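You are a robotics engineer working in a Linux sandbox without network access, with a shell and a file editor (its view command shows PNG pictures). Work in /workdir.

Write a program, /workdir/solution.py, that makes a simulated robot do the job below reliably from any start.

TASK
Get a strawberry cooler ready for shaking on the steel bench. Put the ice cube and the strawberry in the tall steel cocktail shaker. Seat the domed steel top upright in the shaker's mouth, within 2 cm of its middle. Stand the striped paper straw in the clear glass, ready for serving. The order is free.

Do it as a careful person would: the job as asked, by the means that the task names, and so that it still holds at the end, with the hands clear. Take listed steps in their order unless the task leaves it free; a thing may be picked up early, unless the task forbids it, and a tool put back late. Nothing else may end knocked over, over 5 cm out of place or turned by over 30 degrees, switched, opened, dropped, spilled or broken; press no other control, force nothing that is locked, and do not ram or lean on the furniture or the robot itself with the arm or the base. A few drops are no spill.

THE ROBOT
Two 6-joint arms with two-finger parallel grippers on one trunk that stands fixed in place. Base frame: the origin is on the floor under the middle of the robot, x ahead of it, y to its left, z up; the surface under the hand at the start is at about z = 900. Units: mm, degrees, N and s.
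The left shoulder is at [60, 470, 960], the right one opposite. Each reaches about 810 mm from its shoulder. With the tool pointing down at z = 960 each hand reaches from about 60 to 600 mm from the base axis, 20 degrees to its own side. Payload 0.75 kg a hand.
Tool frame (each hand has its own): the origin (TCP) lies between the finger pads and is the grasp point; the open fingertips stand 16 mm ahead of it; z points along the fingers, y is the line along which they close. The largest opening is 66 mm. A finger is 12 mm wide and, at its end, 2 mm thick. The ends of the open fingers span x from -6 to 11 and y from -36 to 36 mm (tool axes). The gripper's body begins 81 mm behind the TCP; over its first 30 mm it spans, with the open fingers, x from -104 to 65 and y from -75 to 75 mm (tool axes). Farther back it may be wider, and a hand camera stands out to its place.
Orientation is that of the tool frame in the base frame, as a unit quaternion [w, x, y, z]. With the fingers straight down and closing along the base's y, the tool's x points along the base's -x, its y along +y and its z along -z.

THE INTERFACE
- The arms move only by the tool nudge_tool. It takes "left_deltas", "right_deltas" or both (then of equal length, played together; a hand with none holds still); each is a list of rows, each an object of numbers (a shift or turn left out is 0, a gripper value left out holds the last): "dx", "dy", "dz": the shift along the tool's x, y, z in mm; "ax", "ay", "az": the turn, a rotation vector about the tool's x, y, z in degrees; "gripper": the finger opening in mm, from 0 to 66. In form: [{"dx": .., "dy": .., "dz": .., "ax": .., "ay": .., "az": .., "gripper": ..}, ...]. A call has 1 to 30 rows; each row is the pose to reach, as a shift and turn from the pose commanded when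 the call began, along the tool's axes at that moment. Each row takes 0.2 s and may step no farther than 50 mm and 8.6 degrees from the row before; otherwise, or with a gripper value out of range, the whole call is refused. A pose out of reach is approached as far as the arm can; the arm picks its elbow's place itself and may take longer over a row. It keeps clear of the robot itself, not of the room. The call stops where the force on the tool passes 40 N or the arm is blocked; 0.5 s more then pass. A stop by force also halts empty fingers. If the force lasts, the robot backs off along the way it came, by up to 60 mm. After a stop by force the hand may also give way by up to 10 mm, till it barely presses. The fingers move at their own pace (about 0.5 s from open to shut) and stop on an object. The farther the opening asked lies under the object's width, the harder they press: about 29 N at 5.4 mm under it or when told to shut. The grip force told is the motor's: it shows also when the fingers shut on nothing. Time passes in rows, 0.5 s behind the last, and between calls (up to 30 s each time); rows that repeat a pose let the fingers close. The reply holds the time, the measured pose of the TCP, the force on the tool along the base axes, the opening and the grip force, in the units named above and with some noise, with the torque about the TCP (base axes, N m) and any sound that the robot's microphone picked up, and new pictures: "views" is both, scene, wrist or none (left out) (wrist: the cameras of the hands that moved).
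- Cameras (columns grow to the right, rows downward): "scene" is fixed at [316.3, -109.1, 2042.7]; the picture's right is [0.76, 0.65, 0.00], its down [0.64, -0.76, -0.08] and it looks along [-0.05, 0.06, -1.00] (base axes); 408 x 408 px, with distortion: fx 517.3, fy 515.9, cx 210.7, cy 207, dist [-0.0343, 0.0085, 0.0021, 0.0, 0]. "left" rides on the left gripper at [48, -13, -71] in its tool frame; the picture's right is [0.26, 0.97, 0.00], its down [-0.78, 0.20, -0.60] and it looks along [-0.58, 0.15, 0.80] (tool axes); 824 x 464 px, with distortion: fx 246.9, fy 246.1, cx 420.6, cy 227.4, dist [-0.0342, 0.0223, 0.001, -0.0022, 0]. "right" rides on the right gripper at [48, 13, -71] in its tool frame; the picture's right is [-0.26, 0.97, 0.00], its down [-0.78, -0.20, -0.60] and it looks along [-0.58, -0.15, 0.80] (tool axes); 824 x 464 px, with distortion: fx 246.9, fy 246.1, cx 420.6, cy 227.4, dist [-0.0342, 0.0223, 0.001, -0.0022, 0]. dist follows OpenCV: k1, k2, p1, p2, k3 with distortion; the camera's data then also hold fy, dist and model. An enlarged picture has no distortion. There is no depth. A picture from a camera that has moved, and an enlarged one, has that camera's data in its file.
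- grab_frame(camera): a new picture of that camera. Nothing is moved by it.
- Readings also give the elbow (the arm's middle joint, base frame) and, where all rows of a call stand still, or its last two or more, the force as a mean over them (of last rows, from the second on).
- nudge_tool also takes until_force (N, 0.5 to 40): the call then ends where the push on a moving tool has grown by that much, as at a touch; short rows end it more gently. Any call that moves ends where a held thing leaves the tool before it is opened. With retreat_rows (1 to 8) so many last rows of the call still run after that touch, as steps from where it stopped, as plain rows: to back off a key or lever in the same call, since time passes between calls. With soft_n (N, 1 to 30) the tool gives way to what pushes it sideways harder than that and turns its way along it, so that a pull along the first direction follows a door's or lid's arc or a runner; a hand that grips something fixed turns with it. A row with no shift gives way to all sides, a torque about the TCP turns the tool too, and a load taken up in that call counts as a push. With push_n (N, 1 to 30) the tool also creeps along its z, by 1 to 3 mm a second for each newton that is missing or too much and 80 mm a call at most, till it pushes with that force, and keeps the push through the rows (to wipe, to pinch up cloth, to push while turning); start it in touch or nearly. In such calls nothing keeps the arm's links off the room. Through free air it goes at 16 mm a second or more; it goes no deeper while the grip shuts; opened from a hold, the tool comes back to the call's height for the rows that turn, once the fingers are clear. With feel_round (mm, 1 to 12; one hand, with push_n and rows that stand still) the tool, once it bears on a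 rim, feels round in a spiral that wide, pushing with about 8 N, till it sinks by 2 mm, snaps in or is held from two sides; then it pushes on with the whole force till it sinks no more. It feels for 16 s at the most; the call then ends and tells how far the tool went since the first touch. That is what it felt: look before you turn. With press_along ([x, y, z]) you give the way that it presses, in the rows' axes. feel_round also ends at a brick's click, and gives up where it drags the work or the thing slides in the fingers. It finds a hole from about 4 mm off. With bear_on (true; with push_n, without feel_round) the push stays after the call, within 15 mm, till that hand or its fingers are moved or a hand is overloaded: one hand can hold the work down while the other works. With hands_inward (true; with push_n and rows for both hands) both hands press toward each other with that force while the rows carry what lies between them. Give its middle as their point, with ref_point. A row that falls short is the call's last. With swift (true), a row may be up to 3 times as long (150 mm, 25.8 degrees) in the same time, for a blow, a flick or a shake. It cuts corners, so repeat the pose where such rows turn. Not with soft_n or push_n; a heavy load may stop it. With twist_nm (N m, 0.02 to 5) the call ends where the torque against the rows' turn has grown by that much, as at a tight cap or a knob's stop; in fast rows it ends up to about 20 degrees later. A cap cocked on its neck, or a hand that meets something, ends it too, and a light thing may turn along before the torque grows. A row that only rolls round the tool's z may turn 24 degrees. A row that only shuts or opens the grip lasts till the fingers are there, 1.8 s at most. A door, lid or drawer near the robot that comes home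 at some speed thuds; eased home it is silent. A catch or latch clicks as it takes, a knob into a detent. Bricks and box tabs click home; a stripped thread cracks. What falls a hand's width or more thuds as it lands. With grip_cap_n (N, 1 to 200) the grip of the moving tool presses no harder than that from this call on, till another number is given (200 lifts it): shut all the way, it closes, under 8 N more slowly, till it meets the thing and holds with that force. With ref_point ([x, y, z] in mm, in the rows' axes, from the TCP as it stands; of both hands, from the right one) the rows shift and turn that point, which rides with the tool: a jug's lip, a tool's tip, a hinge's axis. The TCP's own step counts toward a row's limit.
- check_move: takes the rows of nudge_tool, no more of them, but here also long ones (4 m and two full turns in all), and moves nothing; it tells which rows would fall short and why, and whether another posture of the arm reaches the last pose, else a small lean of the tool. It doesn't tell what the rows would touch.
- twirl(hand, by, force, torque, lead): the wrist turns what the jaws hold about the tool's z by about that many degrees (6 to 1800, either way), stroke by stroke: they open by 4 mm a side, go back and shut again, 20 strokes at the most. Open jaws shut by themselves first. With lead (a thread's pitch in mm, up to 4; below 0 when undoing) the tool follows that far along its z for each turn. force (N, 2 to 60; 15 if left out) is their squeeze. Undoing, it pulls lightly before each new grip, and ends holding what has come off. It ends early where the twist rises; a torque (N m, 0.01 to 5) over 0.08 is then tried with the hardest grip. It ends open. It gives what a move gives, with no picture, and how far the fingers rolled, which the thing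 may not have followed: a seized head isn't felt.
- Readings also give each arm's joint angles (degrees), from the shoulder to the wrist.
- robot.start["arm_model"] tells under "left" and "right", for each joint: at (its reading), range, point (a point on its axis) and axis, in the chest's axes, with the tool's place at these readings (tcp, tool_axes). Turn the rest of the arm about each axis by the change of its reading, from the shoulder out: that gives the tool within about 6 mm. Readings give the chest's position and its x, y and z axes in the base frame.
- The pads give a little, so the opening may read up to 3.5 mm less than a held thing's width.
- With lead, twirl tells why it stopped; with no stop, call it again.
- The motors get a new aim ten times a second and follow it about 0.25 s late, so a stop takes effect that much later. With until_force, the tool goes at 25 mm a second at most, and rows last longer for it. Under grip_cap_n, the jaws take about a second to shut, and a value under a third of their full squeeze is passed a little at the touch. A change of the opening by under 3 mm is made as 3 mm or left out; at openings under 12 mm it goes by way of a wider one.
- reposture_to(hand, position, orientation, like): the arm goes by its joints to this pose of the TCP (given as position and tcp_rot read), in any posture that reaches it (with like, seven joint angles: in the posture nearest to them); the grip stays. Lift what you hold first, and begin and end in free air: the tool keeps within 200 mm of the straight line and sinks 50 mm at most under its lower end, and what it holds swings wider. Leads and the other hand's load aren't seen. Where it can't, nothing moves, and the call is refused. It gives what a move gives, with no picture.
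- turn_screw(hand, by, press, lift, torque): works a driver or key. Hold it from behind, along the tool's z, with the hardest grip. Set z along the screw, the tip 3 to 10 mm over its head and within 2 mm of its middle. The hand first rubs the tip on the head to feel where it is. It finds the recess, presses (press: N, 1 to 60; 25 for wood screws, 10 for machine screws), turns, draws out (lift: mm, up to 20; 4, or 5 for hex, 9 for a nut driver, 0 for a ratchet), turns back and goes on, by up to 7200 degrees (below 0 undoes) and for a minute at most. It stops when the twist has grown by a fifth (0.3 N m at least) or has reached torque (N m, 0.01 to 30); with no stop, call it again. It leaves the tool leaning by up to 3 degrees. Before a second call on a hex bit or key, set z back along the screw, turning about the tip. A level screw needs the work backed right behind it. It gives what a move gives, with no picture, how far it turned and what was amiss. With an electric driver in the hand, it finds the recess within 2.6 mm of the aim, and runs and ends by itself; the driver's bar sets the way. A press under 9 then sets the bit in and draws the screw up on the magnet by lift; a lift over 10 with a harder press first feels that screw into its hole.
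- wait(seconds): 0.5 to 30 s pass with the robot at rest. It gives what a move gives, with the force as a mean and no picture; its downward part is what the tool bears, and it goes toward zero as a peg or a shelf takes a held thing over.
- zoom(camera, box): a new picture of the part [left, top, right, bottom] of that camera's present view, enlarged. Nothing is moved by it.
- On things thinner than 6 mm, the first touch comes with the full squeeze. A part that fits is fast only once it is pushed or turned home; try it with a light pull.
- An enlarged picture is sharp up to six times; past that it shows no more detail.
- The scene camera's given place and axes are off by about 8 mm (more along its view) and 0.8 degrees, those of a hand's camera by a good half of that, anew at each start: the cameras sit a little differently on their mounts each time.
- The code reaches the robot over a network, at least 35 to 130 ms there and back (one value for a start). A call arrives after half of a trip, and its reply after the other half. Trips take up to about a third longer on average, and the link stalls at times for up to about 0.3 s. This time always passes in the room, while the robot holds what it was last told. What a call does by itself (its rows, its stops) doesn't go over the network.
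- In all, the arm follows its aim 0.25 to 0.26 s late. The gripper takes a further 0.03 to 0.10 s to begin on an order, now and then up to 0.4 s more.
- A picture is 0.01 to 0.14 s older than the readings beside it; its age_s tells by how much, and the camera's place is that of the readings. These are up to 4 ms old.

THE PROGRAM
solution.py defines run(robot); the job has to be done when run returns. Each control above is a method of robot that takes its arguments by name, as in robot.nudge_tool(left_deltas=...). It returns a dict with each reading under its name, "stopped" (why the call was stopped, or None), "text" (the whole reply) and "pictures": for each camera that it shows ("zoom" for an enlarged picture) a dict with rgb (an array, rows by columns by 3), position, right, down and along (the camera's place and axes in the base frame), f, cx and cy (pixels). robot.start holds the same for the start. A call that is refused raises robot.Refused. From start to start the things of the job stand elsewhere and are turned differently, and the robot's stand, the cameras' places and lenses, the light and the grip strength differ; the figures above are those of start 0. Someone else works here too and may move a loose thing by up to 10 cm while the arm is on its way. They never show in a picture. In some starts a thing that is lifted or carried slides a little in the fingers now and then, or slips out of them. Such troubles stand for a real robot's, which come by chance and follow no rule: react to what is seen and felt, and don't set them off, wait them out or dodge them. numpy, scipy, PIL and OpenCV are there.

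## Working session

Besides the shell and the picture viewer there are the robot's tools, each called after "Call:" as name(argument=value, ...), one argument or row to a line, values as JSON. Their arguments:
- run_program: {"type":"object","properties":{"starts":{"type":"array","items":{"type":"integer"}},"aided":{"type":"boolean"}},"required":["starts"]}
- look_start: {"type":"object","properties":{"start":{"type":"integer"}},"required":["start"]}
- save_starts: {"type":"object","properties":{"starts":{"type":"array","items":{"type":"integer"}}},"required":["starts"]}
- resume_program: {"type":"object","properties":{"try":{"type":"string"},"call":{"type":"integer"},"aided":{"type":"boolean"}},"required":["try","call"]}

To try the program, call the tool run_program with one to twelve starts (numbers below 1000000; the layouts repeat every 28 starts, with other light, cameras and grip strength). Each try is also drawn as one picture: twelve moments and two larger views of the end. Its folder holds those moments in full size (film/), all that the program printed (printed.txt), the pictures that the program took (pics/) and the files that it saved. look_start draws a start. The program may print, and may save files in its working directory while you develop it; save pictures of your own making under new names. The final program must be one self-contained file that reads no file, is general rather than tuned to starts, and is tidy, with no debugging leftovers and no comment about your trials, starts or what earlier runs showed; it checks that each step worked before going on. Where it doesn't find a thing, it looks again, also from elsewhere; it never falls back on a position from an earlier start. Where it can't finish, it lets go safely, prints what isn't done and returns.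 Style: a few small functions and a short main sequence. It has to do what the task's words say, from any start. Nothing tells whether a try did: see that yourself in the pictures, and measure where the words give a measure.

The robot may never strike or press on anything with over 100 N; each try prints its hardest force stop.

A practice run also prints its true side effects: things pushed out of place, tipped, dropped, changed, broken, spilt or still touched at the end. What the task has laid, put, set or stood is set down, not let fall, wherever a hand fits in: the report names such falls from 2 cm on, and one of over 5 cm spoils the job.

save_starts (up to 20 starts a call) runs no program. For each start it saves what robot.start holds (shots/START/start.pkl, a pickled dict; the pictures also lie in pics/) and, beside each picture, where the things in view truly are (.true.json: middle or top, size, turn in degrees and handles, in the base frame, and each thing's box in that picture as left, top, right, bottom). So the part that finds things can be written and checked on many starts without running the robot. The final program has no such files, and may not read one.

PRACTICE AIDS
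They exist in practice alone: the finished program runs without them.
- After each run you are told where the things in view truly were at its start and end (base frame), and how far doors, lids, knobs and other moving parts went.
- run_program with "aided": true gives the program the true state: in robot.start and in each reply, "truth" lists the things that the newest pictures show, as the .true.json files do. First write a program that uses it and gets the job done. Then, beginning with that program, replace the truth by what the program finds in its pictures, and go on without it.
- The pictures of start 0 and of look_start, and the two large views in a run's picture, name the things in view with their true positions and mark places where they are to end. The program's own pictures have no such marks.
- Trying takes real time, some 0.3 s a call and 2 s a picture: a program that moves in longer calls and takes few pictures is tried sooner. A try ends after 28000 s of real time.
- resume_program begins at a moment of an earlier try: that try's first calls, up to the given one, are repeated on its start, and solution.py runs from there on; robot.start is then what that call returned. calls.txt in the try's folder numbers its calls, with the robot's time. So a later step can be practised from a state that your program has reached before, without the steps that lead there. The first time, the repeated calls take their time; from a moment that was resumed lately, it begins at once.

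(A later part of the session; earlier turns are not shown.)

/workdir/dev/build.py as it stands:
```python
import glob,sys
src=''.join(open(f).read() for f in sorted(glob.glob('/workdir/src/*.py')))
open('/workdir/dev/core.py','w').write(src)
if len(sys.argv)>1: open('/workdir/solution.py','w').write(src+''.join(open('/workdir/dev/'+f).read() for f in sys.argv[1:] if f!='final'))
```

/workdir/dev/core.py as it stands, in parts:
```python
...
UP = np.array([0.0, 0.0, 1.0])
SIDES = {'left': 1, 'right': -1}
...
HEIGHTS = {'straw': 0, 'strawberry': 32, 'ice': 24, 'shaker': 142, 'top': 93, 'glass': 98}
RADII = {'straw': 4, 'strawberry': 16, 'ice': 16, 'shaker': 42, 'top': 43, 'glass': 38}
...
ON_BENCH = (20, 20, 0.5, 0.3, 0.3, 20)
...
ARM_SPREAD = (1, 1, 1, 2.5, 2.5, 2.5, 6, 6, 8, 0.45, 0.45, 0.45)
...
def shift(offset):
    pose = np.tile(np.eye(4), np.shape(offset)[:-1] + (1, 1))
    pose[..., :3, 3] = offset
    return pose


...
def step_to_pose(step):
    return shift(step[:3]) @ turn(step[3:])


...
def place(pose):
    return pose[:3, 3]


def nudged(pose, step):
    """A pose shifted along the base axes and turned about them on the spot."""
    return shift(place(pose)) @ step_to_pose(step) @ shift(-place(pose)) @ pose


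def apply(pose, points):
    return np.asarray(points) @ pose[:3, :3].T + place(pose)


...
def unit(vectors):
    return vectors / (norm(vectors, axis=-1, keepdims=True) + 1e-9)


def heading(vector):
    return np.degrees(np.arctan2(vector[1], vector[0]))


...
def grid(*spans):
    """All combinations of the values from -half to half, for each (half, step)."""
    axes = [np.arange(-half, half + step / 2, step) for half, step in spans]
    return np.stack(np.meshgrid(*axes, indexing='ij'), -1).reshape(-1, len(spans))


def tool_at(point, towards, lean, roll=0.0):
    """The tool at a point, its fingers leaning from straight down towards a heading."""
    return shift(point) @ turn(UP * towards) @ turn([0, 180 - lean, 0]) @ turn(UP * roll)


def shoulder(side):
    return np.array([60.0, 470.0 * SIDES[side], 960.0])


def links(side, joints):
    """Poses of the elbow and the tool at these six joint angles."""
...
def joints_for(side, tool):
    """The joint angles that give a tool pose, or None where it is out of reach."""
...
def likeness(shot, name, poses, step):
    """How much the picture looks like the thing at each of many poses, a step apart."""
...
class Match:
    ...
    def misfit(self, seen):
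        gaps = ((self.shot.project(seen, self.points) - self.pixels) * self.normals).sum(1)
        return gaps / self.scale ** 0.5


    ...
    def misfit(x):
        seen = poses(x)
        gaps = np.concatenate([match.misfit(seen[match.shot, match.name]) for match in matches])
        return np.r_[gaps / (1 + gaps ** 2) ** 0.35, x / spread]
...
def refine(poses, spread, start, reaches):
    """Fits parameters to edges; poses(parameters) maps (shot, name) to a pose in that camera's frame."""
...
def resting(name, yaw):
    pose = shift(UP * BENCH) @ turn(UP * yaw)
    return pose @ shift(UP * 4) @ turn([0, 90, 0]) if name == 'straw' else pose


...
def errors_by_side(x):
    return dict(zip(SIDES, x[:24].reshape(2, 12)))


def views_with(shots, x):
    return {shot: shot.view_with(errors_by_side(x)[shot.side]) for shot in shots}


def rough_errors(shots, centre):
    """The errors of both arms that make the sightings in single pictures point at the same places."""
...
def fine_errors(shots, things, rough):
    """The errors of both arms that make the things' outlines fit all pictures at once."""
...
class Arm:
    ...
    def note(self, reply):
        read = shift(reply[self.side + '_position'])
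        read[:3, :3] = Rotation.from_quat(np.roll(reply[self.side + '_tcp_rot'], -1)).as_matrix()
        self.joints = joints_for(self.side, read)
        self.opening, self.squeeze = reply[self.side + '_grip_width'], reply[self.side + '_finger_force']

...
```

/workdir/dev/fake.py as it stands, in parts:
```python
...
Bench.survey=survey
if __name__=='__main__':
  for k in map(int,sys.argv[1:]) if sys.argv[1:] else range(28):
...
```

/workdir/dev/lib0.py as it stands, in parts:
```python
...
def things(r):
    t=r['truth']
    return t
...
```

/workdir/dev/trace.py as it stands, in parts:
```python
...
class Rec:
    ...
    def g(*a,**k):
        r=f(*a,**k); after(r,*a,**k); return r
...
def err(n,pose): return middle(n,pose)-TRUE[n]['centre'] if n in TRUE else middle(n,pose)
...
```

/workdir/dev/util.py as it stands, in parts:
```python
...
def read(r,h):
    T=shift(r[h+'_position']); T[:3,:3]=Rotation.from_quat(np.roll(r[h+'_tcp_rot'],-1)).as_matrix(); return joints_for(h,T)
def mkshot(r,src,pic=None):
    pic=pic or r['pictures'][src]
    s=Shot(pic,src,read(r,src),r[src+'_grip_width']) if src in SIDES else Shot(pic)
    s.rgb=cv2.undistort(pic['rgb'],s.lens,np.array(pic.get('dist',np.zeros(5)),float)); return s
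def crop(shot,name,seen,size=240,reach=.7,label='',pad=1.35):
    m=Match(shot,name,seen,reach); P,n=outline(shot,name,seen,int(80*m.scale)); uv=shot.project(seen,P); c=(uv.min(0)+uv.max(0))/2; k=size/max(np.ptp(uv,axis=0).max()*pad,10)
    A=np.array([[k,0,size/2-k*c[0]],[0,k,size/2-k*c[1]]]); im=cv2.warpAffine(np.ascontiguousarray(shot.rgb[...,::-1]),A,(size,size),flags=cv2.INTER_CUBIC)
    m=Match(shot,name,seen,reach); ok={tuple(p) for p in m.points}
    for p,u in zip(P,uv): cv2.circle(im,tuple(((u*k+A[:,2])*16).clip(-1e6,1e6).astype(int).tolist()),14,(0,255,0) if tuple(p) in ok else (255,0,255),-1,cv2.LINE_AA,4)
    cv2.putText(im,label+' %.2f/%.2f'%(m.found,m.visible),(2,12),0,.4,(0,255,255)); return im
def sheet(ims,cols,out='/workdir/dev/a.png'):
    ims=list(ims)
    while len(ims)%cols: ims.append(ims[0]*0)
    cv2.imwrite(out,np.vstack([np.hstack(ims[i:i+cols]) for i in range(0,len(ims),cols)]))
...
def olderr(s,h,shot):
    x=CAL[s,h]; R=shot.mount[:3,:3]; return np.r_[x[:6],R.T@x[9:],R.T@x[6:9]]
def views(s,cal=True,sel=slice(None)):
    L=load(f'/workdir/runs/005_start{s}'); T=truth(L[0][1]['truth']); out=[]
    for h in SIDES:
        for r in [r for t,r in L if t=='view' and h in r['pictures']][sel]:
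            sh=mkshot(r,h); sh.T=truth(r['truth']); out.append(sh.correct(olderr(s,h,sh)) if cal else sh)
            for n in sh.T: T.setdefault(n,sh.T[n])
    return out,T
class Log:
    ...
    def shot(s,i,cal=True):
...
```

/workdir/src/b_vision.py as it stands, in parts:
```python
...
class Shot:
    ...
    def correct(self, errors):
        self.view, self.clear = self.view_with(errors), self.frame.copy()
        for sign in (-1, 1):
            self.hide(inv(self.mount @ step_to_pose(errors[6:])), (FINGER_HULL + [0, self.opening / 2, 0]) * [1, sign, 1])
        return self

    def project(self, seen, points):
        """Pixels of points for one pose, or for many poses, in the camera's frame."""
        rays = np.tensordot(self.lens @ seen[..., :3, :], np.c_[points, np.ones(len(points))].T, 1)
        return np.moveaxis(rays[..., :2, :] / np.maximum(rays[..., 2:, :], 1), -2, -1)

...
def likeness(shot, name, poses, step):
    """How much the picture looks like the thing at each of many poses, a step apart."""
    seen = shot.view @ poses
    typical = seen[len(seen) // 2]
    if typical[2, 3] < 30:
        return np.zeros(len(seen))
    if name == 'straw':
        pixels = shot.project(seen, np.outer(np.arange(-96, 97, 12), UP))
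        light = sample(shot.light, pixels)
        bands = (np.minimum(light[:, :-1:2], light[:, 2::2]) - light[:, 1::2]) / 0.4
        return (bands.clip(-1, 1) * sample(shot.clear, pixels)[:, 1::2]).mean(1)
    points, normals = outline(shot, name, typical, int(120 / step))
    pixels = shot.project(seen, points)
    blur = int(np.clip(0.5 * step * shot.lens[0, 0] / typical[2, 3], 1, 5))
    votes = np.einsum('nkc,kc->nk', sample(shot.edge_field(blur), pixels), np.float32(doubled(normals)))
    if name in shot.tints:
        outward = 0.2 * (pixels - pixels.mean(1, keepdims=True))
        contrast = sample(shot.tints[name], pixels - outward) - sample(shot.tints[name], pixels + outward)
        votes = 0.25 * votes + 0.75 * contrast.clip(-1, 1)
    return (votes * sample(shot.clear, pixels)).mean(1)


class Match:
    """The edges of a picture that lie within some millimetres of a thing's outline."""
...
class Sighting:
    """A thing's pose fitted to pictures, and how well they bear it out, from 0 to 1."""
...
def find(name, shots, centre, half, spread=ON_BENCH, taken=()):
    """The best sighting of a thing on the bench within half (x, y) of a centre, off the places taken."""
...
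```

View /workdir/dev/a.png

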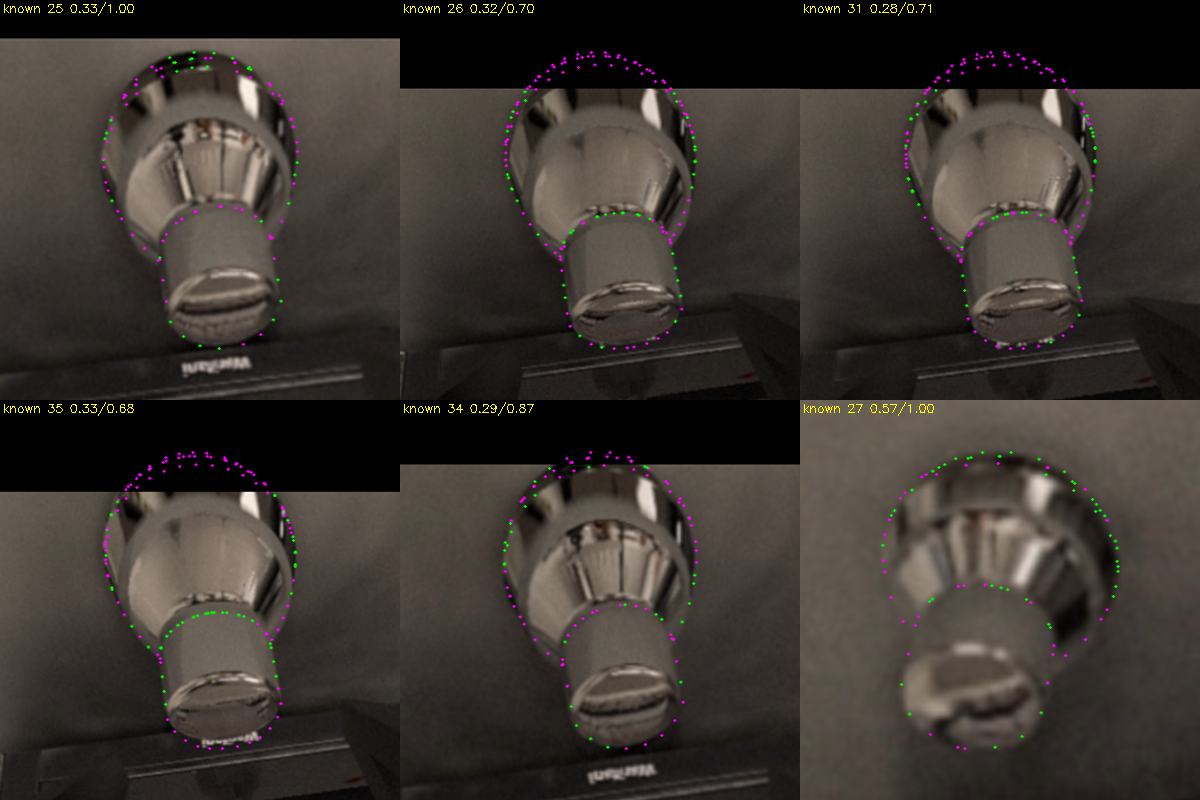

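```bash
cd /workdir && grep -v "find top\|travel" runs/025_start23/trace.txt | cut -c1-170 | sed -n '7,200p' | awk '/plan to the straw/{f=1} f' | head -50; echo; head -9 runs/025_start7/trace.txt | cut -c1-260
```

```text
[60 122s] plan to the strawberry 34.45
[63 130s] grip left 48 -> 48.10 0.00
[64 130s] find strawberry [21] (30, 30) score 0.89 vis 1.00 err [ 0.2 -0.7  0.1]
[66 132s] find strawberry [22] (30, 30) score 0.87 vis 1.00 err [ 0.2 -0.9 -0.1]
[67 133s] move left [498. 106. 935.] h-75 l30 off [ 0.4  2.7 -1.5] [-17.1, 11.7, -0.9]
[71 137s] move left [500.  98. 922.] h-75 l30 off [-1.1  0.8 -0.4] [-13.1, 10.0, 0.2]
[72 140s] grip left 0 -> 29.70 2.40
[73 141s] move left [499.  99. 961.] h-76 l30 off [-0.3 -0.8  2. ] [-1.2, 1.2, -10.2]
[73 141s] plan into the shaker 22.79
[75 143s] find shaker [23] (30, 30) score 0.47 vis 0.58 err [-3.   2.7  0. ]
[77 146s] find shaker [24] (30, 30) score 0.26 vis 0.36 err [-2.7  1.4  0.2]
[80 152s] find shaker [25] (180, 360) score 0.47 vis 0.40 err [-0.2  1.4  0.1]
[82 155s] find shaker [25, 26] (180, 360) score 0.73 vis 1.40 err [-0.4  0.6  0.2]
[84 158s] find shaker [25, 26, 27] (180, 360) score 0.62 vis 2.39 err [0.1 0.6 0.2]
[84 158s] plan into the shaker 22.89
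[87 165s] find shaker [28] (30, 30) score 0.55 vis 0.63 err [-1.5  1.   0. ]
[89 167s] find shaker [29] (30, 30) score 0.37 vis 0.37 err [-1.   0.9  0.1]
[90 169s]   truth moved ice [590.0, -3.0, 916.0] [620.0, -26.0, 916.0] 0
[90 169s]   truth moved shaker [581.0, -8.0, 971.0] [611.0, -31.0, 971.0] 0
[91 170s] move left [ 577.   -5. 1065.] h-40 l55 off [-0.  1.  1.] [27.2, -25.6, 6.7]
[92 171s] move left [ 577.   -5. 1025.] h-40 l55 off [ 1.8 -0.8 29.5] [5.4, -4.7, 16.0]
[93 172s]    heard: thud
[93 172s] grip left 36.40 -> 36.70 1.40
[94 174s]   truth moved shaker [609.0, -30.0, 972.0] [611.0, -33.0, 971.0] 1
[94 174s] move left [ 564.    6. 1077.] h-40 l55 off [-1.4  1.7 -6.7] [-0.2, 0.9, -10.3]
[95 175s] grip left 66 -> 65.90 0.10
[95 175s] plan to the top 13.11
[106 195s] plan to the top 13.11
[114 208s] plan to the top 13.10
[124 224s] plan to the top 13.11
[126 227s] TROUBLE the top did not stay in sight
[132 238s] plan to the top 13.11
[140 251s] plan to the top 13.11
[148 264s] plan to the top 13.10
[158 280s] plan to the top 13.11
[160 283s] TROUBLE the top did not stay in sight
[160 283s] plan to the straw 6.97
[163 290s] find straw [62] (30, 30) score 0.74 vis 1.00 err [ 8.3 -0.4 -0. ]
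[165 293s] find straw [63] (30, 30) score 0.71 vis 1.00 err [10.4  0.   0.1]
[166 294s] grip left 28 -> 28.10 0.20
[167 295s] move left [396.  57. 923.] h-0 l33 off [ 2.2 -0.2  0.4] [-9.9, 15.9, 0.6]
[172 300s] move left [404.  56. 911.] h-0 l33 off [ 0.4 -0.6  1.8] [-2.1, -0.2, 10.4]
[173 306s] grip left 7.90 -> 25.70 3.10
[173 306s] TROUBLE the straw is not in the fingers
[174 309s] grip left 45.70 -> 45.60 0.10
[175 310s] move left [371.  55. 963.] h-0 l33 off [-3.2 -1.6 12. ] [0.6, 2.5, -9.6]
[176 312s] grip left 66 -> 65.60 0.10
[179 317s] find straw [64] (180, 360) score 0.84 vis 0.80 err [ 0.5  0.6 -0.1]
[181 322s] find straw [64, 65] (180, 360) score 0.83 vis 1.55 err [-23.1   0.7   0. ]
[183 328s] find straw [64, 65, 66] (180, 360) score 0.79 vis 2.77 err [ 1.   0.8 -0.1]

[36 60s] find straw [14, 15, 16] (60, 60) score 0.49 vis 13.75 err [-4.   1.   0.4]
[36 60s] find strawberry [14, 15, 16] (180, 360) score 0.75 vis 14.53 err [-5.5  0.1 -0.4]
[36 60s] find ice [14, 15, 16] (180, 360) score 0.69 vis 10.49 err [-5.3 -0.2 -0.4]
[36 60s] find shaker [14, 15, 16] (180, 360) score 0.46 vis 10.91 err [-5.1  0.2  0.8]
[36 60s] find top [14, 15, 16] (180, 360) score 0.37 vis 11.06 err [-5.9 -0.5  0.3]
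[36 60s] find glass [14, 15, 16] (180, 360) score 0.43 vis 11.20 err [-5.1  0.2 -0. ]
[36 60s] survey [-1.5  0.2 -0.3  2.1  2.4  3.7 -1.5 -3.1 -6.   0.  -0.2 -0. ] [ 2.6  0.8 -0.9 -5.6 -1.5 -0.2  7.3  2.   4.3 -0.5  0.3  0.3] strawberry [-2.9 -3.7] ice [-3.4 -3.5] shaker [-2.9 -5.4] glass [-0.8 -3.1]
[36 60s] plan to the ice 12.74
[37 93s] travel left [ 250.  400. 1170.] h-15 l10 off [-3.2 -0.5  0.1] cost 14.14
```

```bash
cd /workdir && awk '/plan to the top/{f=1} f' runs/025_start2/trace.txt | cut -c1-170 | head -52
```

```text
[81 146s] plan to the top 1.39
[82 149s] travel right [ 257. -237. 1080.] h20 l40 off [ 0.8  0.3 -9.3] cost 11.36
[83 149s] find top [25] (30, 30) score 0.51 vis 0.92 err [-0.3  5.8  0.5]
[84 151s] travel right [ 303. -220. 1022.] h20 l40 off [-0.4 -0.   4. ] cost 16.79
[85 151s] find top [26] (30, 30) score 0.36 vis 0.97 err [22.  13.2  0.7]
[86 153s] travel right [ 314. -161. 1190.] h-10 l0 off [-0.5  1.   6. ] cost 65.14
[87 153s] find top [27] (180, 360) score 0.70 vis 1.00 err [3.2 6.6 0.5]
[88 157s] travel right [ 173. -151. 1120.] h60 l55 off [-3.3  2.9 -8.6] cost 66.02
[89 157s] find top [27, 28] (180, 360) score 0.58 vis 1.91 err [3.2 6.7 0.4]
[89 157s] plan to the top 1.39
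[90 159s] travel right [ 257. -237. 1080.] h20 l40 off [-1.4 -2.2  6.3] cost 9.26
[91 159s] find top [29] (30, 30) score 0.60 vis 0.73 err [2.9 6.2 0.5]
[92 161s] travel right [ 302. -220. 1022.] h20 l40 off [-0.  -4.6 -1.1] cost 16.52
[93 161s] find top [30] (30, 30) score 0.32 vis 1.00 err [22.6 14.1  0.7]
[94 164s] travel right [ 314. -161. 1190.] h-10 l0 off [ 2.   2.9 -0.6] cost 65.26
[95 164s] find top [31] (180, 360) score 0.72 vis 1.00 err [2.7 6.6 0.5]
[96 166s] travel right [ 173. -151. 1120.] h60 l55 off [-0.7 -0.9 -4. ] cost 62.05
[97 166s] find top [31, 32] (180, 360) score 0.58 vis 1.93 err [2.7 6.6 0.6]
[97 166s] plan to the top 1.39
[98 170s] travel right [ 293. -280. 1080.] h60 l40 off [ 1.3 -2.   2.1] cost 9.34
[99 170s] find top [33] (30, 30) score 0.54 vis 0.71 err [1.9 4.1 0.6]
[100 171s] travel right [ 317. -239. 1022.] h60 l40 off [-2.2 -2.2 -1.2] cost 16.43
[101 171s] find top [34] (30, 30) score 0.55 vis 0.65 err [0.8 3.1 0.4]
[102 172s] move right [ 328. -220.  992.] h60 l40 off [-0.7  1.2 -0.3] [0.6, -1.8, 7.8]
[103 173s] move right [ 333. -212.  980.] h60 l40 off [ 1.3 -0.4 -0.6] [-8.4, -7.0, -0.2]
[104 174s] grip right 0 -> 44.50 33.00
[105 175s] move right [ 334. -211. 1020.] h60 l40 off [-0.7 -1.4 -2. ] [2.4, 1.8, -11.4]
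[105 175s] plan to set down the top 0.07
[106 178s] travel right [ 435.  -39. 1142.] h51 l40 off [-9.8 -2.4 21.3] cost 12.87
[106 178s] plan to look 10.93
[107 181s] travel left [ 377.  244. 1259.] h-79 l45 off [-2.9  3.6  6.5] cost 9.96
[109 181s] plan to look 5.66
[110 183s] travel left [ 347.   78. 1142.] h-54 l55 off [ -3.   -2.1 -12. ] cost 13.22
[112 183s] plan to look 5.45
[113 186s] travel left [ 277.   29. 1151.] h-24 l55 off [1.7 1.8 0.7] cost 10.25
[115 186s] find shaker [36, 38, 40] (30, 30) score 0.84 vis 2.11 err [ 1.1  7.9 -0.2]
[115 186s] pinpoint shaker [36, 38, 40] score 0.84 [433.9 -39.9 899.9] tilt [-0.  -0.2] err [ 0.9  7.9 -0.1] 0
[115 186s] pinpoint top [36, 38, 40] score 0.56 [ 427.7  -37.1 1080.4] tilt [-0.2 -1.9] err [0.5 7.3 0.8] 2
[116 187s] move right [ 431.  -42. 1139.] h49 l40 off [  6.7   6.3 -13.8] [2.3, 1.9, 8.7]
[117 188s] move right [ 431.  -42. 1134.] h49 l40 off [ 3.1  3.1 -9. ] [14.2, 15.5, 11.0]
[118 189s] move right [ 431.  -42. 1130.] h49 l40 off [-0.   1.3 -7.5] [13.3, 15.9, 8.3]
[119 190s] move right [ 431.  -42. 1127.] h49 l40 off [-0.2 -0.1 -5.1] [14.6, 16.7, 7.6]
[120 191s] move right [ 431.  -42. 1123.] h49 l40 off [ 0.4 -0.6 -1.4] [13.9, 17.3, 8.0]
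[121 192s] move right [ 431.  -42. 1118.] h49 l40 off [ 0.2 -1.1  3.2] [12.8, 16.3, 9.9]
[122 193s]   truth moved ice [442.0, -38.0, 916.0] [451.0, -33.0, 916.0] 0
[122 193s]   truth moved shaker [434.0, -48.0, 971.0] [442.0, -43.0, 971.0] 0
[122 193s]   truth moved strawberry [425.0, -56.0, 923.0] [433.0, -51.0, 922.0] 13
[122 193s] move right [ 432.  -43. 1136.] h49 l41 off [ 3.   0.4 -3.3] [-12.6, -15.2, -12.5]
[122 193s] plan to set down the top 0.05
[123 194s] travel right [ 432.  -42. 1145.] h49 l40 off [-0.3  0.4 -5.8] cost 13.91
[123 194s] plan to look 10.94
[124 197s] travel left [ 378.  244. 1259.] h-79 l45 off [1.6 0.9 0.7] cost 12.00
```

```bash
cd /workdir && head -8 runs/025_start23/trace.txt | cut -c1-300; cat > dev/t10.py <<'E'
from util import *
L=Log('025_start23'); ims=[]
for i in (62,63):
    sh=L.shot(i); known=sh.things['straw']; T=sh.T['straw']
    print(i,place(known)-place(T))
    print(np.round(likeness(sh,'straw',shift(np.outer(np.arange(-14,15,2),[1,0,0]))@T,2.5)*100))
    ims+=[crop(sh,'straw',sh.view@T,500,label='true %d'%i,pad=1.2)]
sheet(ims,2)
E
python3 dev/t10.py
```

```text
[36 61s] find straw [14, 15, 16] (60, 60) score 0.75 vis 13.87 err [ 0.3 -1.   0.4]
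[36 61s] find strawberry [14, 15, 16] (180, 360) score 0.83 vis 13.24 err [ 0.3 -0.8 -0.3]
[36 61s] find ice [14, 15, 16] (180, 360) score 0.90 vis 10.98 err [1.2 0.4 0.9]
[36 61s] find shaker [14, 15, 16] (180, 360) score 0.64 vis 12.93 err [0.  0.5 0.2]
[36 61s] find top [14, 15, 16] (180, 360) score 0.47 vis 12.11 err [0.2 0.6 0.7]
[36 61s] find glass [14, 15, 16] (180, 360) score 0.48 vis 10.82 err [ 0.2 -0.7  0.2]
[36 61s] survey [-1.6  0.  -0.2  4.3  0.7  4.1  4.7 -2.9 -0.1 -0.2  0.2  0.2] [-0.9 -0.2  0.2  2.4 -0.  -1.8 -0.9 -3.7 -3.9 -0.6 -0.1  0.1] straw [0.7 0. ] strawberry [ 0.6 -0.2] ice [0.7 1.4] shaker [0.  0.5] top [0.1 0.7] glass [ 0.5 -0.5]
[36 61s] plan to the ice 24.12
62 [0.7 0.  0.4]
[  75.   -5.  -75.  -96. -100. -100. -100.  -19.   61.   90.   97.  100.   95.    9.  -68.]
63 [ 8.3 -0.4 -0. ]
[  75.   63.   16.  -34.  -75.  -93. -100.  -88.  -41.    9.   59.   83.   95.   86.   37.]
```

View /workdir/dev/a.png

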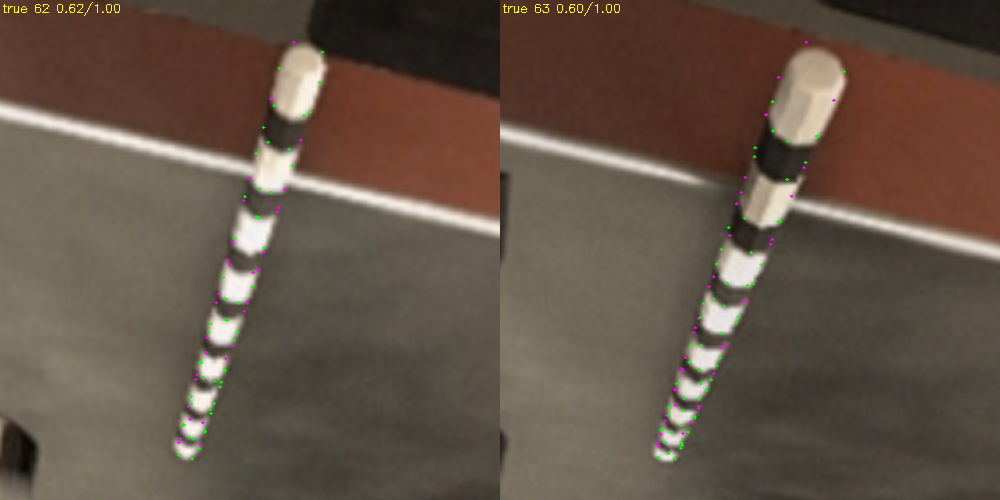

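```bash
cd /workdir && python3 - <<'E'
import re
p='src/b_vision.py'; s=open(p).read()
s=s.replace("""        pixels = shot.project(seen, np.outer(np.arange(-96, 97, 12), UP))
""","""        facing = RADII[name] * unit(inv(seen)[:, :3, 3] * [1, 1, 0])
        pixels = shot.project(seen @ shift(facing), np.outer(np.arange(-96, 97, 12), UP))
""")
open(p,'w').write(s)
E
cat > dev/t10.py <<'E'
from util import *
L=Log('025_start7')
shots=[L.shot(i,False) for i in range(1,17)]
T=shots[-1].T
for i in range(1,17): 
    t=L.shot(i,False).T
    for n in t:
        if norm(place(t[n])-place(T[n]))>2: print(i,n,place(t[n])-place(T[n]))
centre=apply(L.L['frame'],[50,-90,0])
r=rough_errors(shots,centre); print(r.reshape(2,12))
def cor(x):
    for s in shots: s.correct(errors_by_side(x)[s.side])
cor(r)
things={n:find(n,shots,place(T[n]),(30,30)) for n in HEIGHTS}
print({n:round(s.score,2) for n,s in things.items()})
things={n:s.pose for n,s in things.items()}
f=fine_errors(shots,things,r); print(f[:24].reshape(2,12)); cor(f)
for n in HEIGHTS:
    s=Sighting(n,shots,things[n],ON_BENCH); print(n,'%.2f'%s.score,place(s.pose)-place(T[n]), np.array([int(100*Match(sh,n,sh.view@s.pose,.8).found) for sh in shots]))
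sheet([cv2.resize(s.rgb[...,::-1],None,fx=.75,fy=.75,interpolation=cv2.INTER_AREA) for s in (shots[0],shots[1],shots[8],shots[9])],2)
E
time python3 dev/t10.py
```

```text
[[ 2.   0.6 -0.5 -4.2 -1.   0.2  7.1  6.2  5.9 -0.2  0.1  0.1]
 [-1.   0.1 -0.2  2.   2.3  3.6 -1.  -2.  -6.8  0.2 -0.3 -0.1]]
{'straw': np.float64(0.54), 'strawberry': np.float64(0.76), 'ice': np.float64(0.73), 'shaker': np.float64(0.48), 'top': np.float64(0.38), 'glass': np.float64(0.46)}
[[ 2.7  0.7 -0.8 -5.6 -1.6 -0.1  7.2  1.7  4.5 -0.6  0.4  0.3]
 [-1.5  0.2 -0.3  2.1  2.5  3.6 -1.5 -2.8 -6.2  0.  -0.2 -0. ]]
straw 0.78 [-0.4 -3.8 -0.2] [57 52 46 53 30 27 55 61 45 43 23 45 66 72 80 65]
strawberry 0.92 [-3.3 -4.  -0.3] [97 93 97 88 88 84 98 93 13 86 77 86  0 58 91 98]
ice 0.87 [-3.8 -3.8  0.3] [ 88 100  70 100  82   0   0  21   0 100  35 100   0  86   0  95]
shaker 0.64 [-3.3 -6.3  0.5] [ 0 38 48 58 71 46 36 38  7 63 32 17 61 62 18 62]
top 0.43 [-5.1 -5.2  0.1] [52 26 41 47 40  0 46 47  0 36 25  7  0 27 27 37]
glass 0.54 [ 0.4 -4.3  0.2] [17 45 43 22  0 25 31 62 13 35 26 57 51  0 50 62]
real	0m32.344s
user	0m32.390s
sys	0m0.327s
```

View /workdir/dev/a.png

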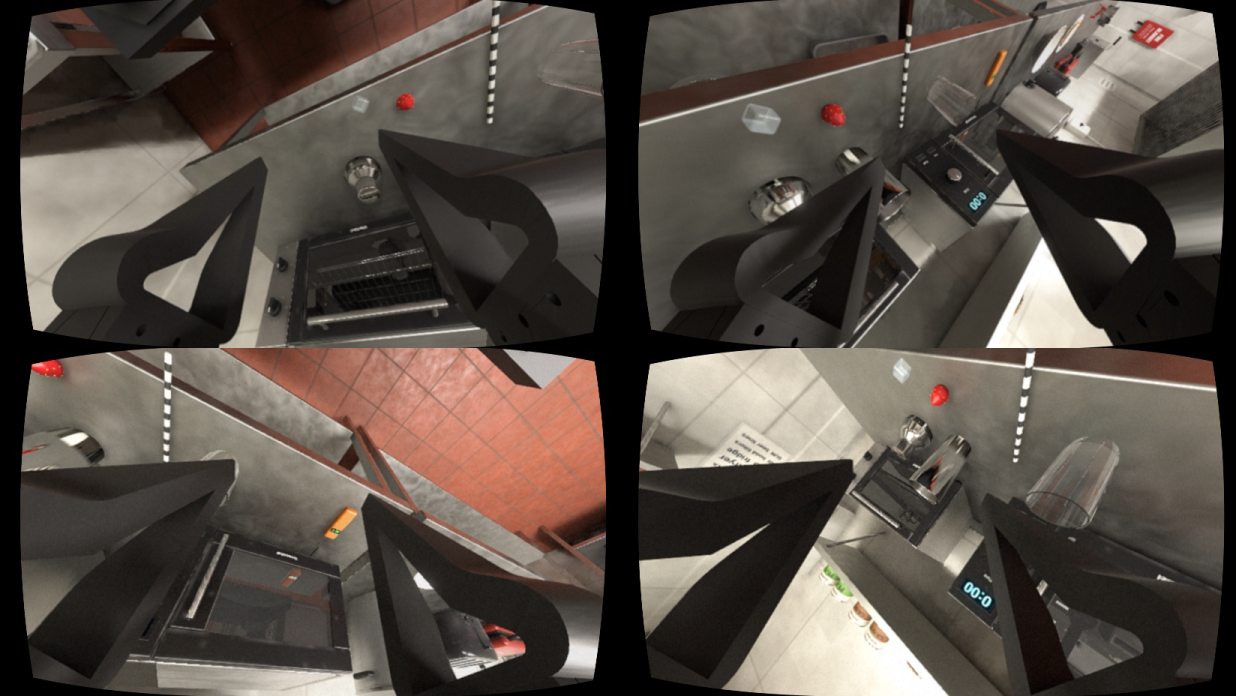

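```bash
cd /workdir && cat > dev/t11.py <<'E'
from util import *
for run in sys.argv[1:]:
    L=Log(run); shots=[L.shot(i) for i in range(1,17)]; T=shots[-1].T
    x0=np.r_[L.err['left'],L.err['right']]
    things={n:find(n,shots,place(T[n]),(30,30)).pose for n in HEIGHTS}
    def fit(pin,start):
        base={n:shift(np.r_[place(T[n])[:2]-place(p)[:2],0]*pin)@p for n,p in things.items()}
        for n in base: base[n]=shift(place(base[n])*[1,1,0])@resting(n,heading(base[n][:,2 if n=='straw' else 0]))
        def poses(x):
            moved={n:nudged(base[n],np.insert(st,2,np.zeros(3))) for n,st in zip(base,x[24:].reshape(-1,3))}
            return {(s,n):v@moved[n] for s,v in views_with(shots,x).items() for n in base}
        x=np.r_[start,np.concatenate([np.r_[(place(things[n])-place(base[n]))[:2],0] for n in base])]
        for sp in ([3,1,.3,.1,.03] if pin else [20,20,20]):
            x,ms=refine(poses,ARM_SPREAD*2+(sp,sp,3)*6,x,(1.5,))
        seen=poses(x); g=np.concatenate([m.misfit(seen[m.shot,m.name]) for m in ms])
        P={n:place(nudged(base[n],np.insert(st,2,np.zeros(3)))) for n,st in zip(base,x[24:].reshape(-1,3))}
        print(run,'pin' if pin else 'free',len(g),'rms %.3f'%g.std(),x[:12],x[12:24]); return x,P
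    a,Pa=fit(0,x0); b,Pb=fit(1,a[:24])
    print('  free err',*['%s %s'%(n,(Pa[n]-place(T[n]))[:2]) for n in Pa])
    for side,n,z in (('right','ice',20),('right','top',76),('right','shaker',130),('left','straw',0),('left','glass',190)):
        t=tool_at(Pa[n]+UP*z,heading(Pa[n]-shoulder(side)),35); q=joints_for(side,t)
        if q is None: continue
        q=q-errors_by_side(a)[side][:6]; tb=links(side,q+errors_by_side(b)[side][:6])[1]
        print('  ',side,n,'tcp rel err',place(tb)-Pb[n]-UP*z,end='')
    print()
E
(python3 dev/t11.py 025_start7 025_start1 > dev/o1.txt &  sleep 1; python3 dev/t11.py 025_start2 025_start23 > dev/o2.txt; wait); cat dev/o1.txt dev/o2.txt
```

```text
025_start7 free 3834 rms 0.477 [ 2.8  0.8 -1.  -5.7 -1.6  0.   6.4  1.3  4.  -0.6  0.4  0.4] [-1.6  0.2 -0.3  2.1  2.5  3.6 -1.7 -2.7 -6.1  0.  -0.2 -0. ]
025_start7 pin 3199 rms 0.523 [ 2.4  0.9 -1.  -5.6 -1.4 -0.   6.2  1.9  3.7 -0.6  0.5  0.4] [-1.2  0.1 -0.2  2.   1.9  3.3 -4.1 -4.9 -3.6 -0.2  0.1  0.2]
  free err straw [ 0.  -4.4] strawberry [-3.1 -4.7] ice [-3.4 -4.5] shaker [-2.6 -6.7] top [-5.1 -6.2] glass [ 1.1 -5.6]
   right ice tcp rel err [-4.  -1.5  1.4]   right top tcp rel err [-5.1 -2.6  1.5]   right shaker tcp rel err [-3.4 -2.8  1.6]   left straw tcp rel err [ 2.9 -0.8 -0.9]   left glass tcp rel err [ 3.4 -2.  -0.9]
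025_start1 free 3921 rms 0.468 [-0.9 -0.1  0.2  2.6  1.4  1.4  2.9  4.9  7.9  0.2  0.1 -0. ] [ 0.5  0.1  0.3 -1.1  0.6 -0.2  5.1 -2.3  7.5  0.   0.   0. ]
025_start1 pin 3459 rms 0.541 [-1.3 -0.2  0.4  2.5  1.3  1.2  3.5  4.1  8.2  0.1  0.1 -0. ] [ 0.1  0.5 -0.4 -1.1  0.7 -0.3  4.8 -3.   8.7  0.   0.2  0.1]
  free err straw [-4.6 -1.7] strawberry [-4.7 -2. ] ice [-4.6 -1.2] shaker [-5. -2.] top [-5.2 -0.4] glass [-6.9 -2.6]
   right ice tcp rel err [-0.4 -1.   1.5]   right top tcp rel err [-1.1 -1.7  1.4]   right shaker tcp rel err [-0.7 -2.4  0.7]   left straw tcp rel err [-1.3  0.5  0.7]   left glass tcp rel err [-4.3  0.4  0.6]
025_start2 free 4097 rms 0.483 [ -0.9   0.2  -0.1  -0.5   2.3  -1.8   1.9   3.3 -15.7   0.1   0.2   0.1] [-0.1 -0.1  0.1  3.  -2.   0.8  0.   1.1  2.  -0.   0.   0.1]
025_start2 pin 3192 rms 0.549 [ -0.6   0.5  -0.7  -0.6   2.3  -2.1   4.4   2.7 -16.1   0.1  -0.2  -0.1] [-0.4 -0.5  0.8  2.9 -2.1  0.9  0.7 -1.  -0.1 -0.4 -0.2 -0. ]
  free err straw [-0.9  5. ] strawberry [-0.4  5.7] ice [1.3 4.9] shaker [0.4 7.6] top [3.3 7. ] glass [-4.3  6.1]
   right ice tcp rel err [ 1.7  0.6 -0.8]   right top tcp rel err [ 2.3  3.1 -1.6]   right shaker tcp rel err [ 1.1  3.3 -0.5]   left straw tcp rel err [-1.3  0.8  1. ]   left glass tcp rel err [-3.8  2.5  1.6]
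025_start23 free 3929 rms 0.483 [-0.9 -0.1  0.2  2.4  0.  -1.8 -0.9 -3.7 -4.  -0.6 -0.1  0.1] [-1.6  0.  -0.2  4.4  0.7  4.1  4.6 -2.9  0.1 -0.2  0.2  0.2]
025_start23 pin 3912 rms 0.505 [-0.9 -0.2  0.3  2.4 -0.  -1.8 -0.7 -3.7 -4.4 -0.6 -0.1  0.1] [-1.7 -0.1 -0.1  4.4  0.8  4.   4.6 -2.7 -0.9 -0.2  0.1  0.2]
  free err straw [0.5 0.4] strawberry [0.3 0.2] ice [0.6 1.6] shaker [-0.4  0.7] top [-0.4  1.3] glass [ 0.1 -0.4]
   right ice tcp rel err [0.5 1.  0.1]   right top tcp rel err [-0.5  0.6  0.2]   left straw tcp rel err [0.1 0.  0.4]   left glass tcp rel err [-0.3 -0.8  0.4]
```

```bash
cd /workdir && cat > dev/t10.py <<'E'
from util import *
np.set_printoptions(precision=3)
for run in ('025_start2','025_start7','025_start1','025_start23'):
    L=Log(run)
    for k,kw,r in [c for c in L.calls if 'chest position' in c[2]][0:40:13]: print(run,r['chest position'],np.ravel(r['chest axes'])[[1,2,5]])
    k,kw,r=[c for c in L.calls if 'chest position' in c[2]][3]
    print(read(r,'right'),r['right_joint angles'])
print({n:place(p)[:2] for n,p in Log('025_start2').shot(16).T.items()})
sh,T=views(2); print({n:place(p)[:2] for n,p in T.items()}); print(olderr(2,'left',sh[0]),olderr(2,'right',sh[-1]))
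for n in HEIGHTS:
    s=Sighting(n,sh,T[n],ON_BENCH); print(n,'%.2f'%s.score,place(s.pose)-place(T[n]))
E
python3 dev/t10.py
```

```text
025_start2 [0.0, -0.2, 959.9] [0. 0. 0.]
025_start2 [0.0, -0.2, 959.9] [0. 0. 0.]
025_start2 [0.0, -0.2, 959.9] [0. 0. 0.]
025_start2 [0.0, -0.2, 959.9] [0. 0. 0.]
[ -5.815 -14.425 109.537  54.286  97.307 -64.767] [-5.8, -14.4, 0.0, 109.5, 54.3, 97.3, -64.8]
025_start7 [0.0, -0.2, 960.0] [0. 0. 0.]
025_start7 [0.0, -0.2, 960.0] [0. 0. 0.]
025_start7 [0.0, -0.2, 960.0] [0. 0. 0.]
025_start7 [0.0, -0.2, 960.0] [0. 0. 0.]
[ -5.39   21.569  64.382  54.999 104.467 -55.908] [-5.4, 21.7, 0.0, 64.1, 54.9, 104.5, -55.8]
025_start1 [0.0, 0.1, 960.1] [0. 0. 0.]
025_start1 [0.0, 0.1, 960.1] [0. 0. 0.]
025_start1 [0.0, 0.1, 960.1] [0. 0. 0.]
025_start1 [0.0, 0.1, 960.1] [0. 0. 0.]
[-16.685 -17.495 113.069  51.598 106.61  -71.233] [-16.6, -17.5, 0.0, 113.0, 51.5, 106.6, -71.2]
025_start23 [0.1, 0.0, 959.8] [0. 0. 0.]
025_start23 [0.1, 0.0, 959.8] [0. 0. 0.]
025_start23 [0.1, 0.0, 959.8] [0. 0. 0.]
025_start23 [0.1, 0.0, 959.8] [0. 0. 0.]
[ -0.148  19.33   66.814  55.087  99.887 -53.351] [-0.2, 19.5, 0.0, 66.6, 55.1, 100.0, -53.4]
{'ice': array([285., -88.]), 'shaker': array([433., -48.]), 'strawberry': array([294.,   3.]), 'top': array([ 332., -215.]), 'straw': array([300.,  43.]), 'glass': array([409., 125.])}
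{'ice': array([285., -88.]), 'shaker': array([433., -48.]), 'strawberry': array([294.,   3.]), 'top': array([ 332., -215.]), 'straw': array([300.,  43.]), 'glass': array([409., 125.])}
[ -0.385   0.939  -1.258  -0.88    2.385  -2.353   3.518   4.658 -14.16    0.448  -0.157  -0.027] [-0.515 -0.102 -0.495  3.123 -0.976  1.448 -1.42  -1.95   0.938 -0.442  0.163  0.234]
straw 0.79 [0.565 0.085 0.025]
strawberry 0.87 [ 0.38   0.55  -0.304]
ice 0.91 [ 0.217 -0.554 -0.168]
shaker 0.66 [0.348 0.228 0.165]
top 0.53 [ 0.056 -0.116 -0.177]
glass 0.62 [ 0.216 -0.342  0.668]
```

```bash
cd /workdir && cat > dev/t10.py <<'E'
from util import *
sh,T=views(2); old={'left':olderr(2,'left',sh[0]),'right':olderr(2,'right',sh[-1])}
L=Log('025_start2'); new=dict(L.err)
L.err=old
for i in range(1,17):
    s=L.shot(i); out=[]
    for n in ('strawberry','ice','shaker'):
        f=find(n,[s],place(T[n]),(30,30)); out.append('%s %.2f %s'%(n,f.score,(place(f.pose)-place(T[n]))[:2]) if f.margin>0 else '-')
    print(i,s.side,*out)
print('005 shots with new calibration')
for s in sh: s.correct(new[s.side])
for n in HEIGHTS:
    f=find(n,sh,place(T[n]),(30,30)); print(n,'%.2f'%f.score,place(f.pose)-place(T[n]))
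E
python3 dev/t10.py
```

```text
1 right strawberry 0.91 [-0.1  0.7] ice 0.65 [-0.7 -0.6] -
2 right strawberry 0.83 [ 3.2 -1. ] ice 0.99 [ 2.2 -0.9] shaker 0.52 [ 0.6 -2.6]
3 right strawberry 0.82 [-3.5 12. ] ice 0.74 [-2.8 10.7] shaker 0.64 [ 3.8 19.5]
4 right strawberry 0.90 [ 4.2 -0.1] ice 1.00 [ 3.1 -1.4] shaker 0.59 [ 4.8 -2.4]
5 right - ice 0.91 [1.1 0.1] shaker 0.70 [ 1.5 -0.4]
6 right strawberry 0.88 [6.  3.2] ice 0.81 [5.7 1.9] shaker 0.75 [5.8 0.9]
7 right strawberry 0.91 [5.9 7.2] - shaker 0.51 [7.6 3.3]
8 right strawberry 0.93 [-3.3  4.9] ice 0.85 [-5.1  3.3] shaker 0.51 [-1.5  7.3]
9 left strawberry 0.91 [ 0.2 -0.8] ice 0.99 [ 0.5 -1.9] -
10 left strawberry 0.93 [ 4.1 -6. ] ice 0.95 [ 3.6 -9.1] shaker 0.57 [  8.6 -11.6]
11 left strawberry 0.99 [0.4 3.9] ice 0.92 [-0.5  1.3] shaker 0.55 [1.  0.2]
12 left strawberry 0.92 [-2.6 -0.3] ice 1.01 [-1.8 -0.9] shaker 0.67 [-1.5 -0.9]
13 left strawberry 0.87 [ 0.3 -2.7] - shaker 0.58 [ 6.1 -6. ]
14 left strawberry 0.93 [ 0.5 -3.5] - shaker 0.62 [ 3.3 -3.4]
15 left strawberry 0.89 [-0.7  1. ] ice 0.93 [-0.1  1.8] -
16 left strawberry 0.95 [ 2.9 -0.2] ice 0.73 [1.2 0.6] -
005 shots with new calibration
straw 0.83 [-0.5  5.4 -0. ]
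strawberry 0.90 [-0.   5.9 -0.4]
ice 0.93 [ 1.5  5.  -0.8]
shaker 0.70 [0.4 8.1 0.5]
top 0.58 [ 3.3  6.7 -0.3]
glass 0.65 [-2.   7.7  0.1]
```

```bash
cd /workdir && cat > dev/t11.py <<'E'
from util import *
np.set_printoptions(precision=2)
for run in sys.argv[1:]:
    L=Log(run); shots=[L.shot(i) for i in range(1,17)]; T=shots[-1].T
    x0=np.r_[L.err['left'],L.err['right']]
    things={n:find(n,shots,place(T[n]),(30,30)).pose for n in HEIGHTS}
    base={n:shift(place(p)*[1,1,0])@resting(n,heading(p[:,2 if n=='straw' else 0])) for n,p in things.items()}
    for label,ex in (('none',[.001]*12),('common',[.001,.001,10,2,2,.001]+[.001]*6),('each',[.001,.001,10,2,2,.001,10,10,10,2,2,.001])):
        def poses(x):
            moved={n:step_to_pose(x[-12:-6])@nudged(base[n],np.insert(st,2,np.zeros(3))) for n,st in zip(base,x[24:-12].reshape(-1,3))}
            C=shift([350,0,900]); moved={n:C@step_to_pose(x[-12:-6])@inv(C)@nudged(base[n],np.insert(st,2,np.zeros(3))) for n,st in zip(base,x[24:-12].reshape(-1,3))}
            B={'right':np.eye(4),'left':shift(shoulder('left'))@step_to_pose(x[-6:])@shift(-shoulder('left'))}
            return {(s,n):v@B[s.side]@moved[n] for s,v in views_with(shots,x).items() for n in base}
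        x=np.r_[x0,np.zeros(30)]
        x,ms=refine(poses,ARM_SPREAD*2+(20,20,3)*6+tuple(ex),x,(1.5,1.2))
        seen=poses(x); g=np.concatenate([m.misfit(seen[m.shot,m.name]) for m in ms])
        print(run,label,len(g),'rms %.3f'%g.std(),x[6:9],x[18:21],x[-10:-7],x[-6:-1])
E
(python3 dev/t11.py 025_start7 025_start1 > dev/o1.txt &  sleep 1; python3 dev/t11.py 025_start2 025_start23 > dev/o2.txt; wait); cat dev/o1.txt dev/o2.txt
```

```text
025_start7 none 3826 rms 0.478 [6.43 1.4  4.04] [-1.75 -2.78 -6.11] [ 0. -0. -0.] [ 0. -0.  0. -0.  0.]
025_start7 common 3826 rms 0.475 [6.54 1.24 4.13] [-1.78 -2.7  -6.07] [ 0.15 -0.09 -0.11] [ 0. -0.  0. -0.  0.]
025_start7 each 3860 rms 0.468 [6.77 1.04 4.5 ] [-1.98 -3.12 -5.81] [ 3.94  0.28 -0.57] [10.67  0.29 -3.4  -0.75  0.4 ]
025_start1 none 3922 rms 0.470 [2.97 4.82 7.96] [ 5.07 -2.26  7.46] [-0.  0.  0.] [-0. -0. -0.  0.  0.]
025_start1 common 3932 rms 0.465 [2.88 4.74 7.89] [ 5.34 -2.43  7.38] [-1.14 -0.    0.1 ] [-0. -0. -0.  0. -0.]
025_start1 each 3948 rms 0.463 [2.75 4.75 7.58] [ 5.28 -2.41  7.44] [-1.37 -0.06  0.27] [-3.73 -0.76 -1.56  0.21 -0.34]
025_start2 none 4075 rms 0.482 [  1.91   3.25 -15.66] [-0.04  1.11  1.91] [ 0.  0. -0.] [-0. -0.  0. -0. -0.]
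025_start2 common 4082 rms 0.475 [  2.14   3.19 -15.51] [-0.16  1.    2.  ] [ 1.26  0.15 -0.17] [-0. -0.  0. -0. -0.]
025_start2 each 4102 rms 0.468 [  2.25   2.78 -15.3 ] [-0.07  0.98  2.11] [1.36 0.25 0.04] [-2.39  0.04 -4.54 -0.54 -0.5 ]
025_start23 none 3931 rms 0.481 [-0.96 -3.72 -4.03] [ 4.57 -2.97  0.1 ] [ 0. -0.  0.] [ 0. -0. -0.  0.  0.]
025_start23 common 3923 rms 0.480 [-0.93 -3.78 -3.97] [ 4.62 -2.78  0.07] [ 0.41 -0.08  0.04] [ 0. -0. -0.  0.  0.]
025_start23 each 3961 rms 0.463 [-1.34 -3.73 -4.32] [ 4.99 -2.97  0.15] [-0.48 -0.13 -0.09] [ 0.75 -5.13  2.16  0.4   0.41]
```

```bash
cd /workdir && cat > dev/lag.py <<'E'
from util import *
import matplotlib; matplotlib.use('Agg'); import matplotlib.pyplot as plt
def lagdata(run):
    L=Log(run); out={}
    for side in SIDES:
        q=np.array([0,-19.3,91,0,108.85,0]); aim=links(side,q)[1]; rows=[]
        for n,(k,kw,r) in enumerate(L.calls):
            if side+'_deltas' not in kw: continue
            d=kw[side+'_deltas']; q1=read(r,side)
            if 'dx' in d[-1]:
                A=np.array([joints_for(side,aim)]+[joints_for(side,aim@step_to_pose([x[c] for c in('dx','dy','dz','ax','ay','az')])) for x in d]); aim=links(side,A[-1])[1]
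                D=np.diff(A,axis=0); dirn=np.array([np.sign(c[abs(c)>.01][-1]) if (abs(c)>.01).any() else 0 for c in D.T])
                el,t=links(side,q1); w=apply(el,UP*300)-shoulder(side); com=apply(t,UP*-110)-shoulder(side)
                rows.append(dict(n=n+1,lag=A[-1]-q1,dir=dirn,dq=q1-q,q=q1,r=norm(w[:2]),c=norm(com[:2]),rows=len(d),top=40<r[side+'_grip_width']<47 and r[side+'_finger_force']>10))
            if r['stopped']: aim=links(side,q1)[1]
            q=q1
        out[side]=rows
    return out
if __name__=='__main__':
    runs=sys.argv[1:]; fig,ax=plt.subplots(len(runs),4,figsize=(14,2.6*len(runs)))
    for i,run in enumerate(runs):
        D=lagdata(run)
        for k,side in enumerate(SIDES):
            for m,j in enumerate((1,2)):
                a=ax[i,2*m+k]
                for e in D[side]:
                    if e['dir'][j]: a.plot(e['r'],e['lag'][j],('r' if e['dir'][j]>0 else 'b')+('s' if e['top'] else '.' if e['rows']>6 else 'x'),ms=4)
                a.set_title('%s %s j%d'%(run,side,j),fontsize=8); a.grid()
    plt.tight_layout(); plt.savefig('dev/a.png',dpi=85)
E
python3 dev/lag.py 025_start1 025_start2 025_start7 025_start23
```

```text
Traceback (most recent call last):
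  File "/workdir/dev/lag.py", line 2, in <module>
    import matplotlib; matplotlib.use('Agg'); import matplotlib.pyplot as plt
    ^^^^^^^^^^^^^^^^^
ModuleNotFoundError: No module named 'matplotlib'
```

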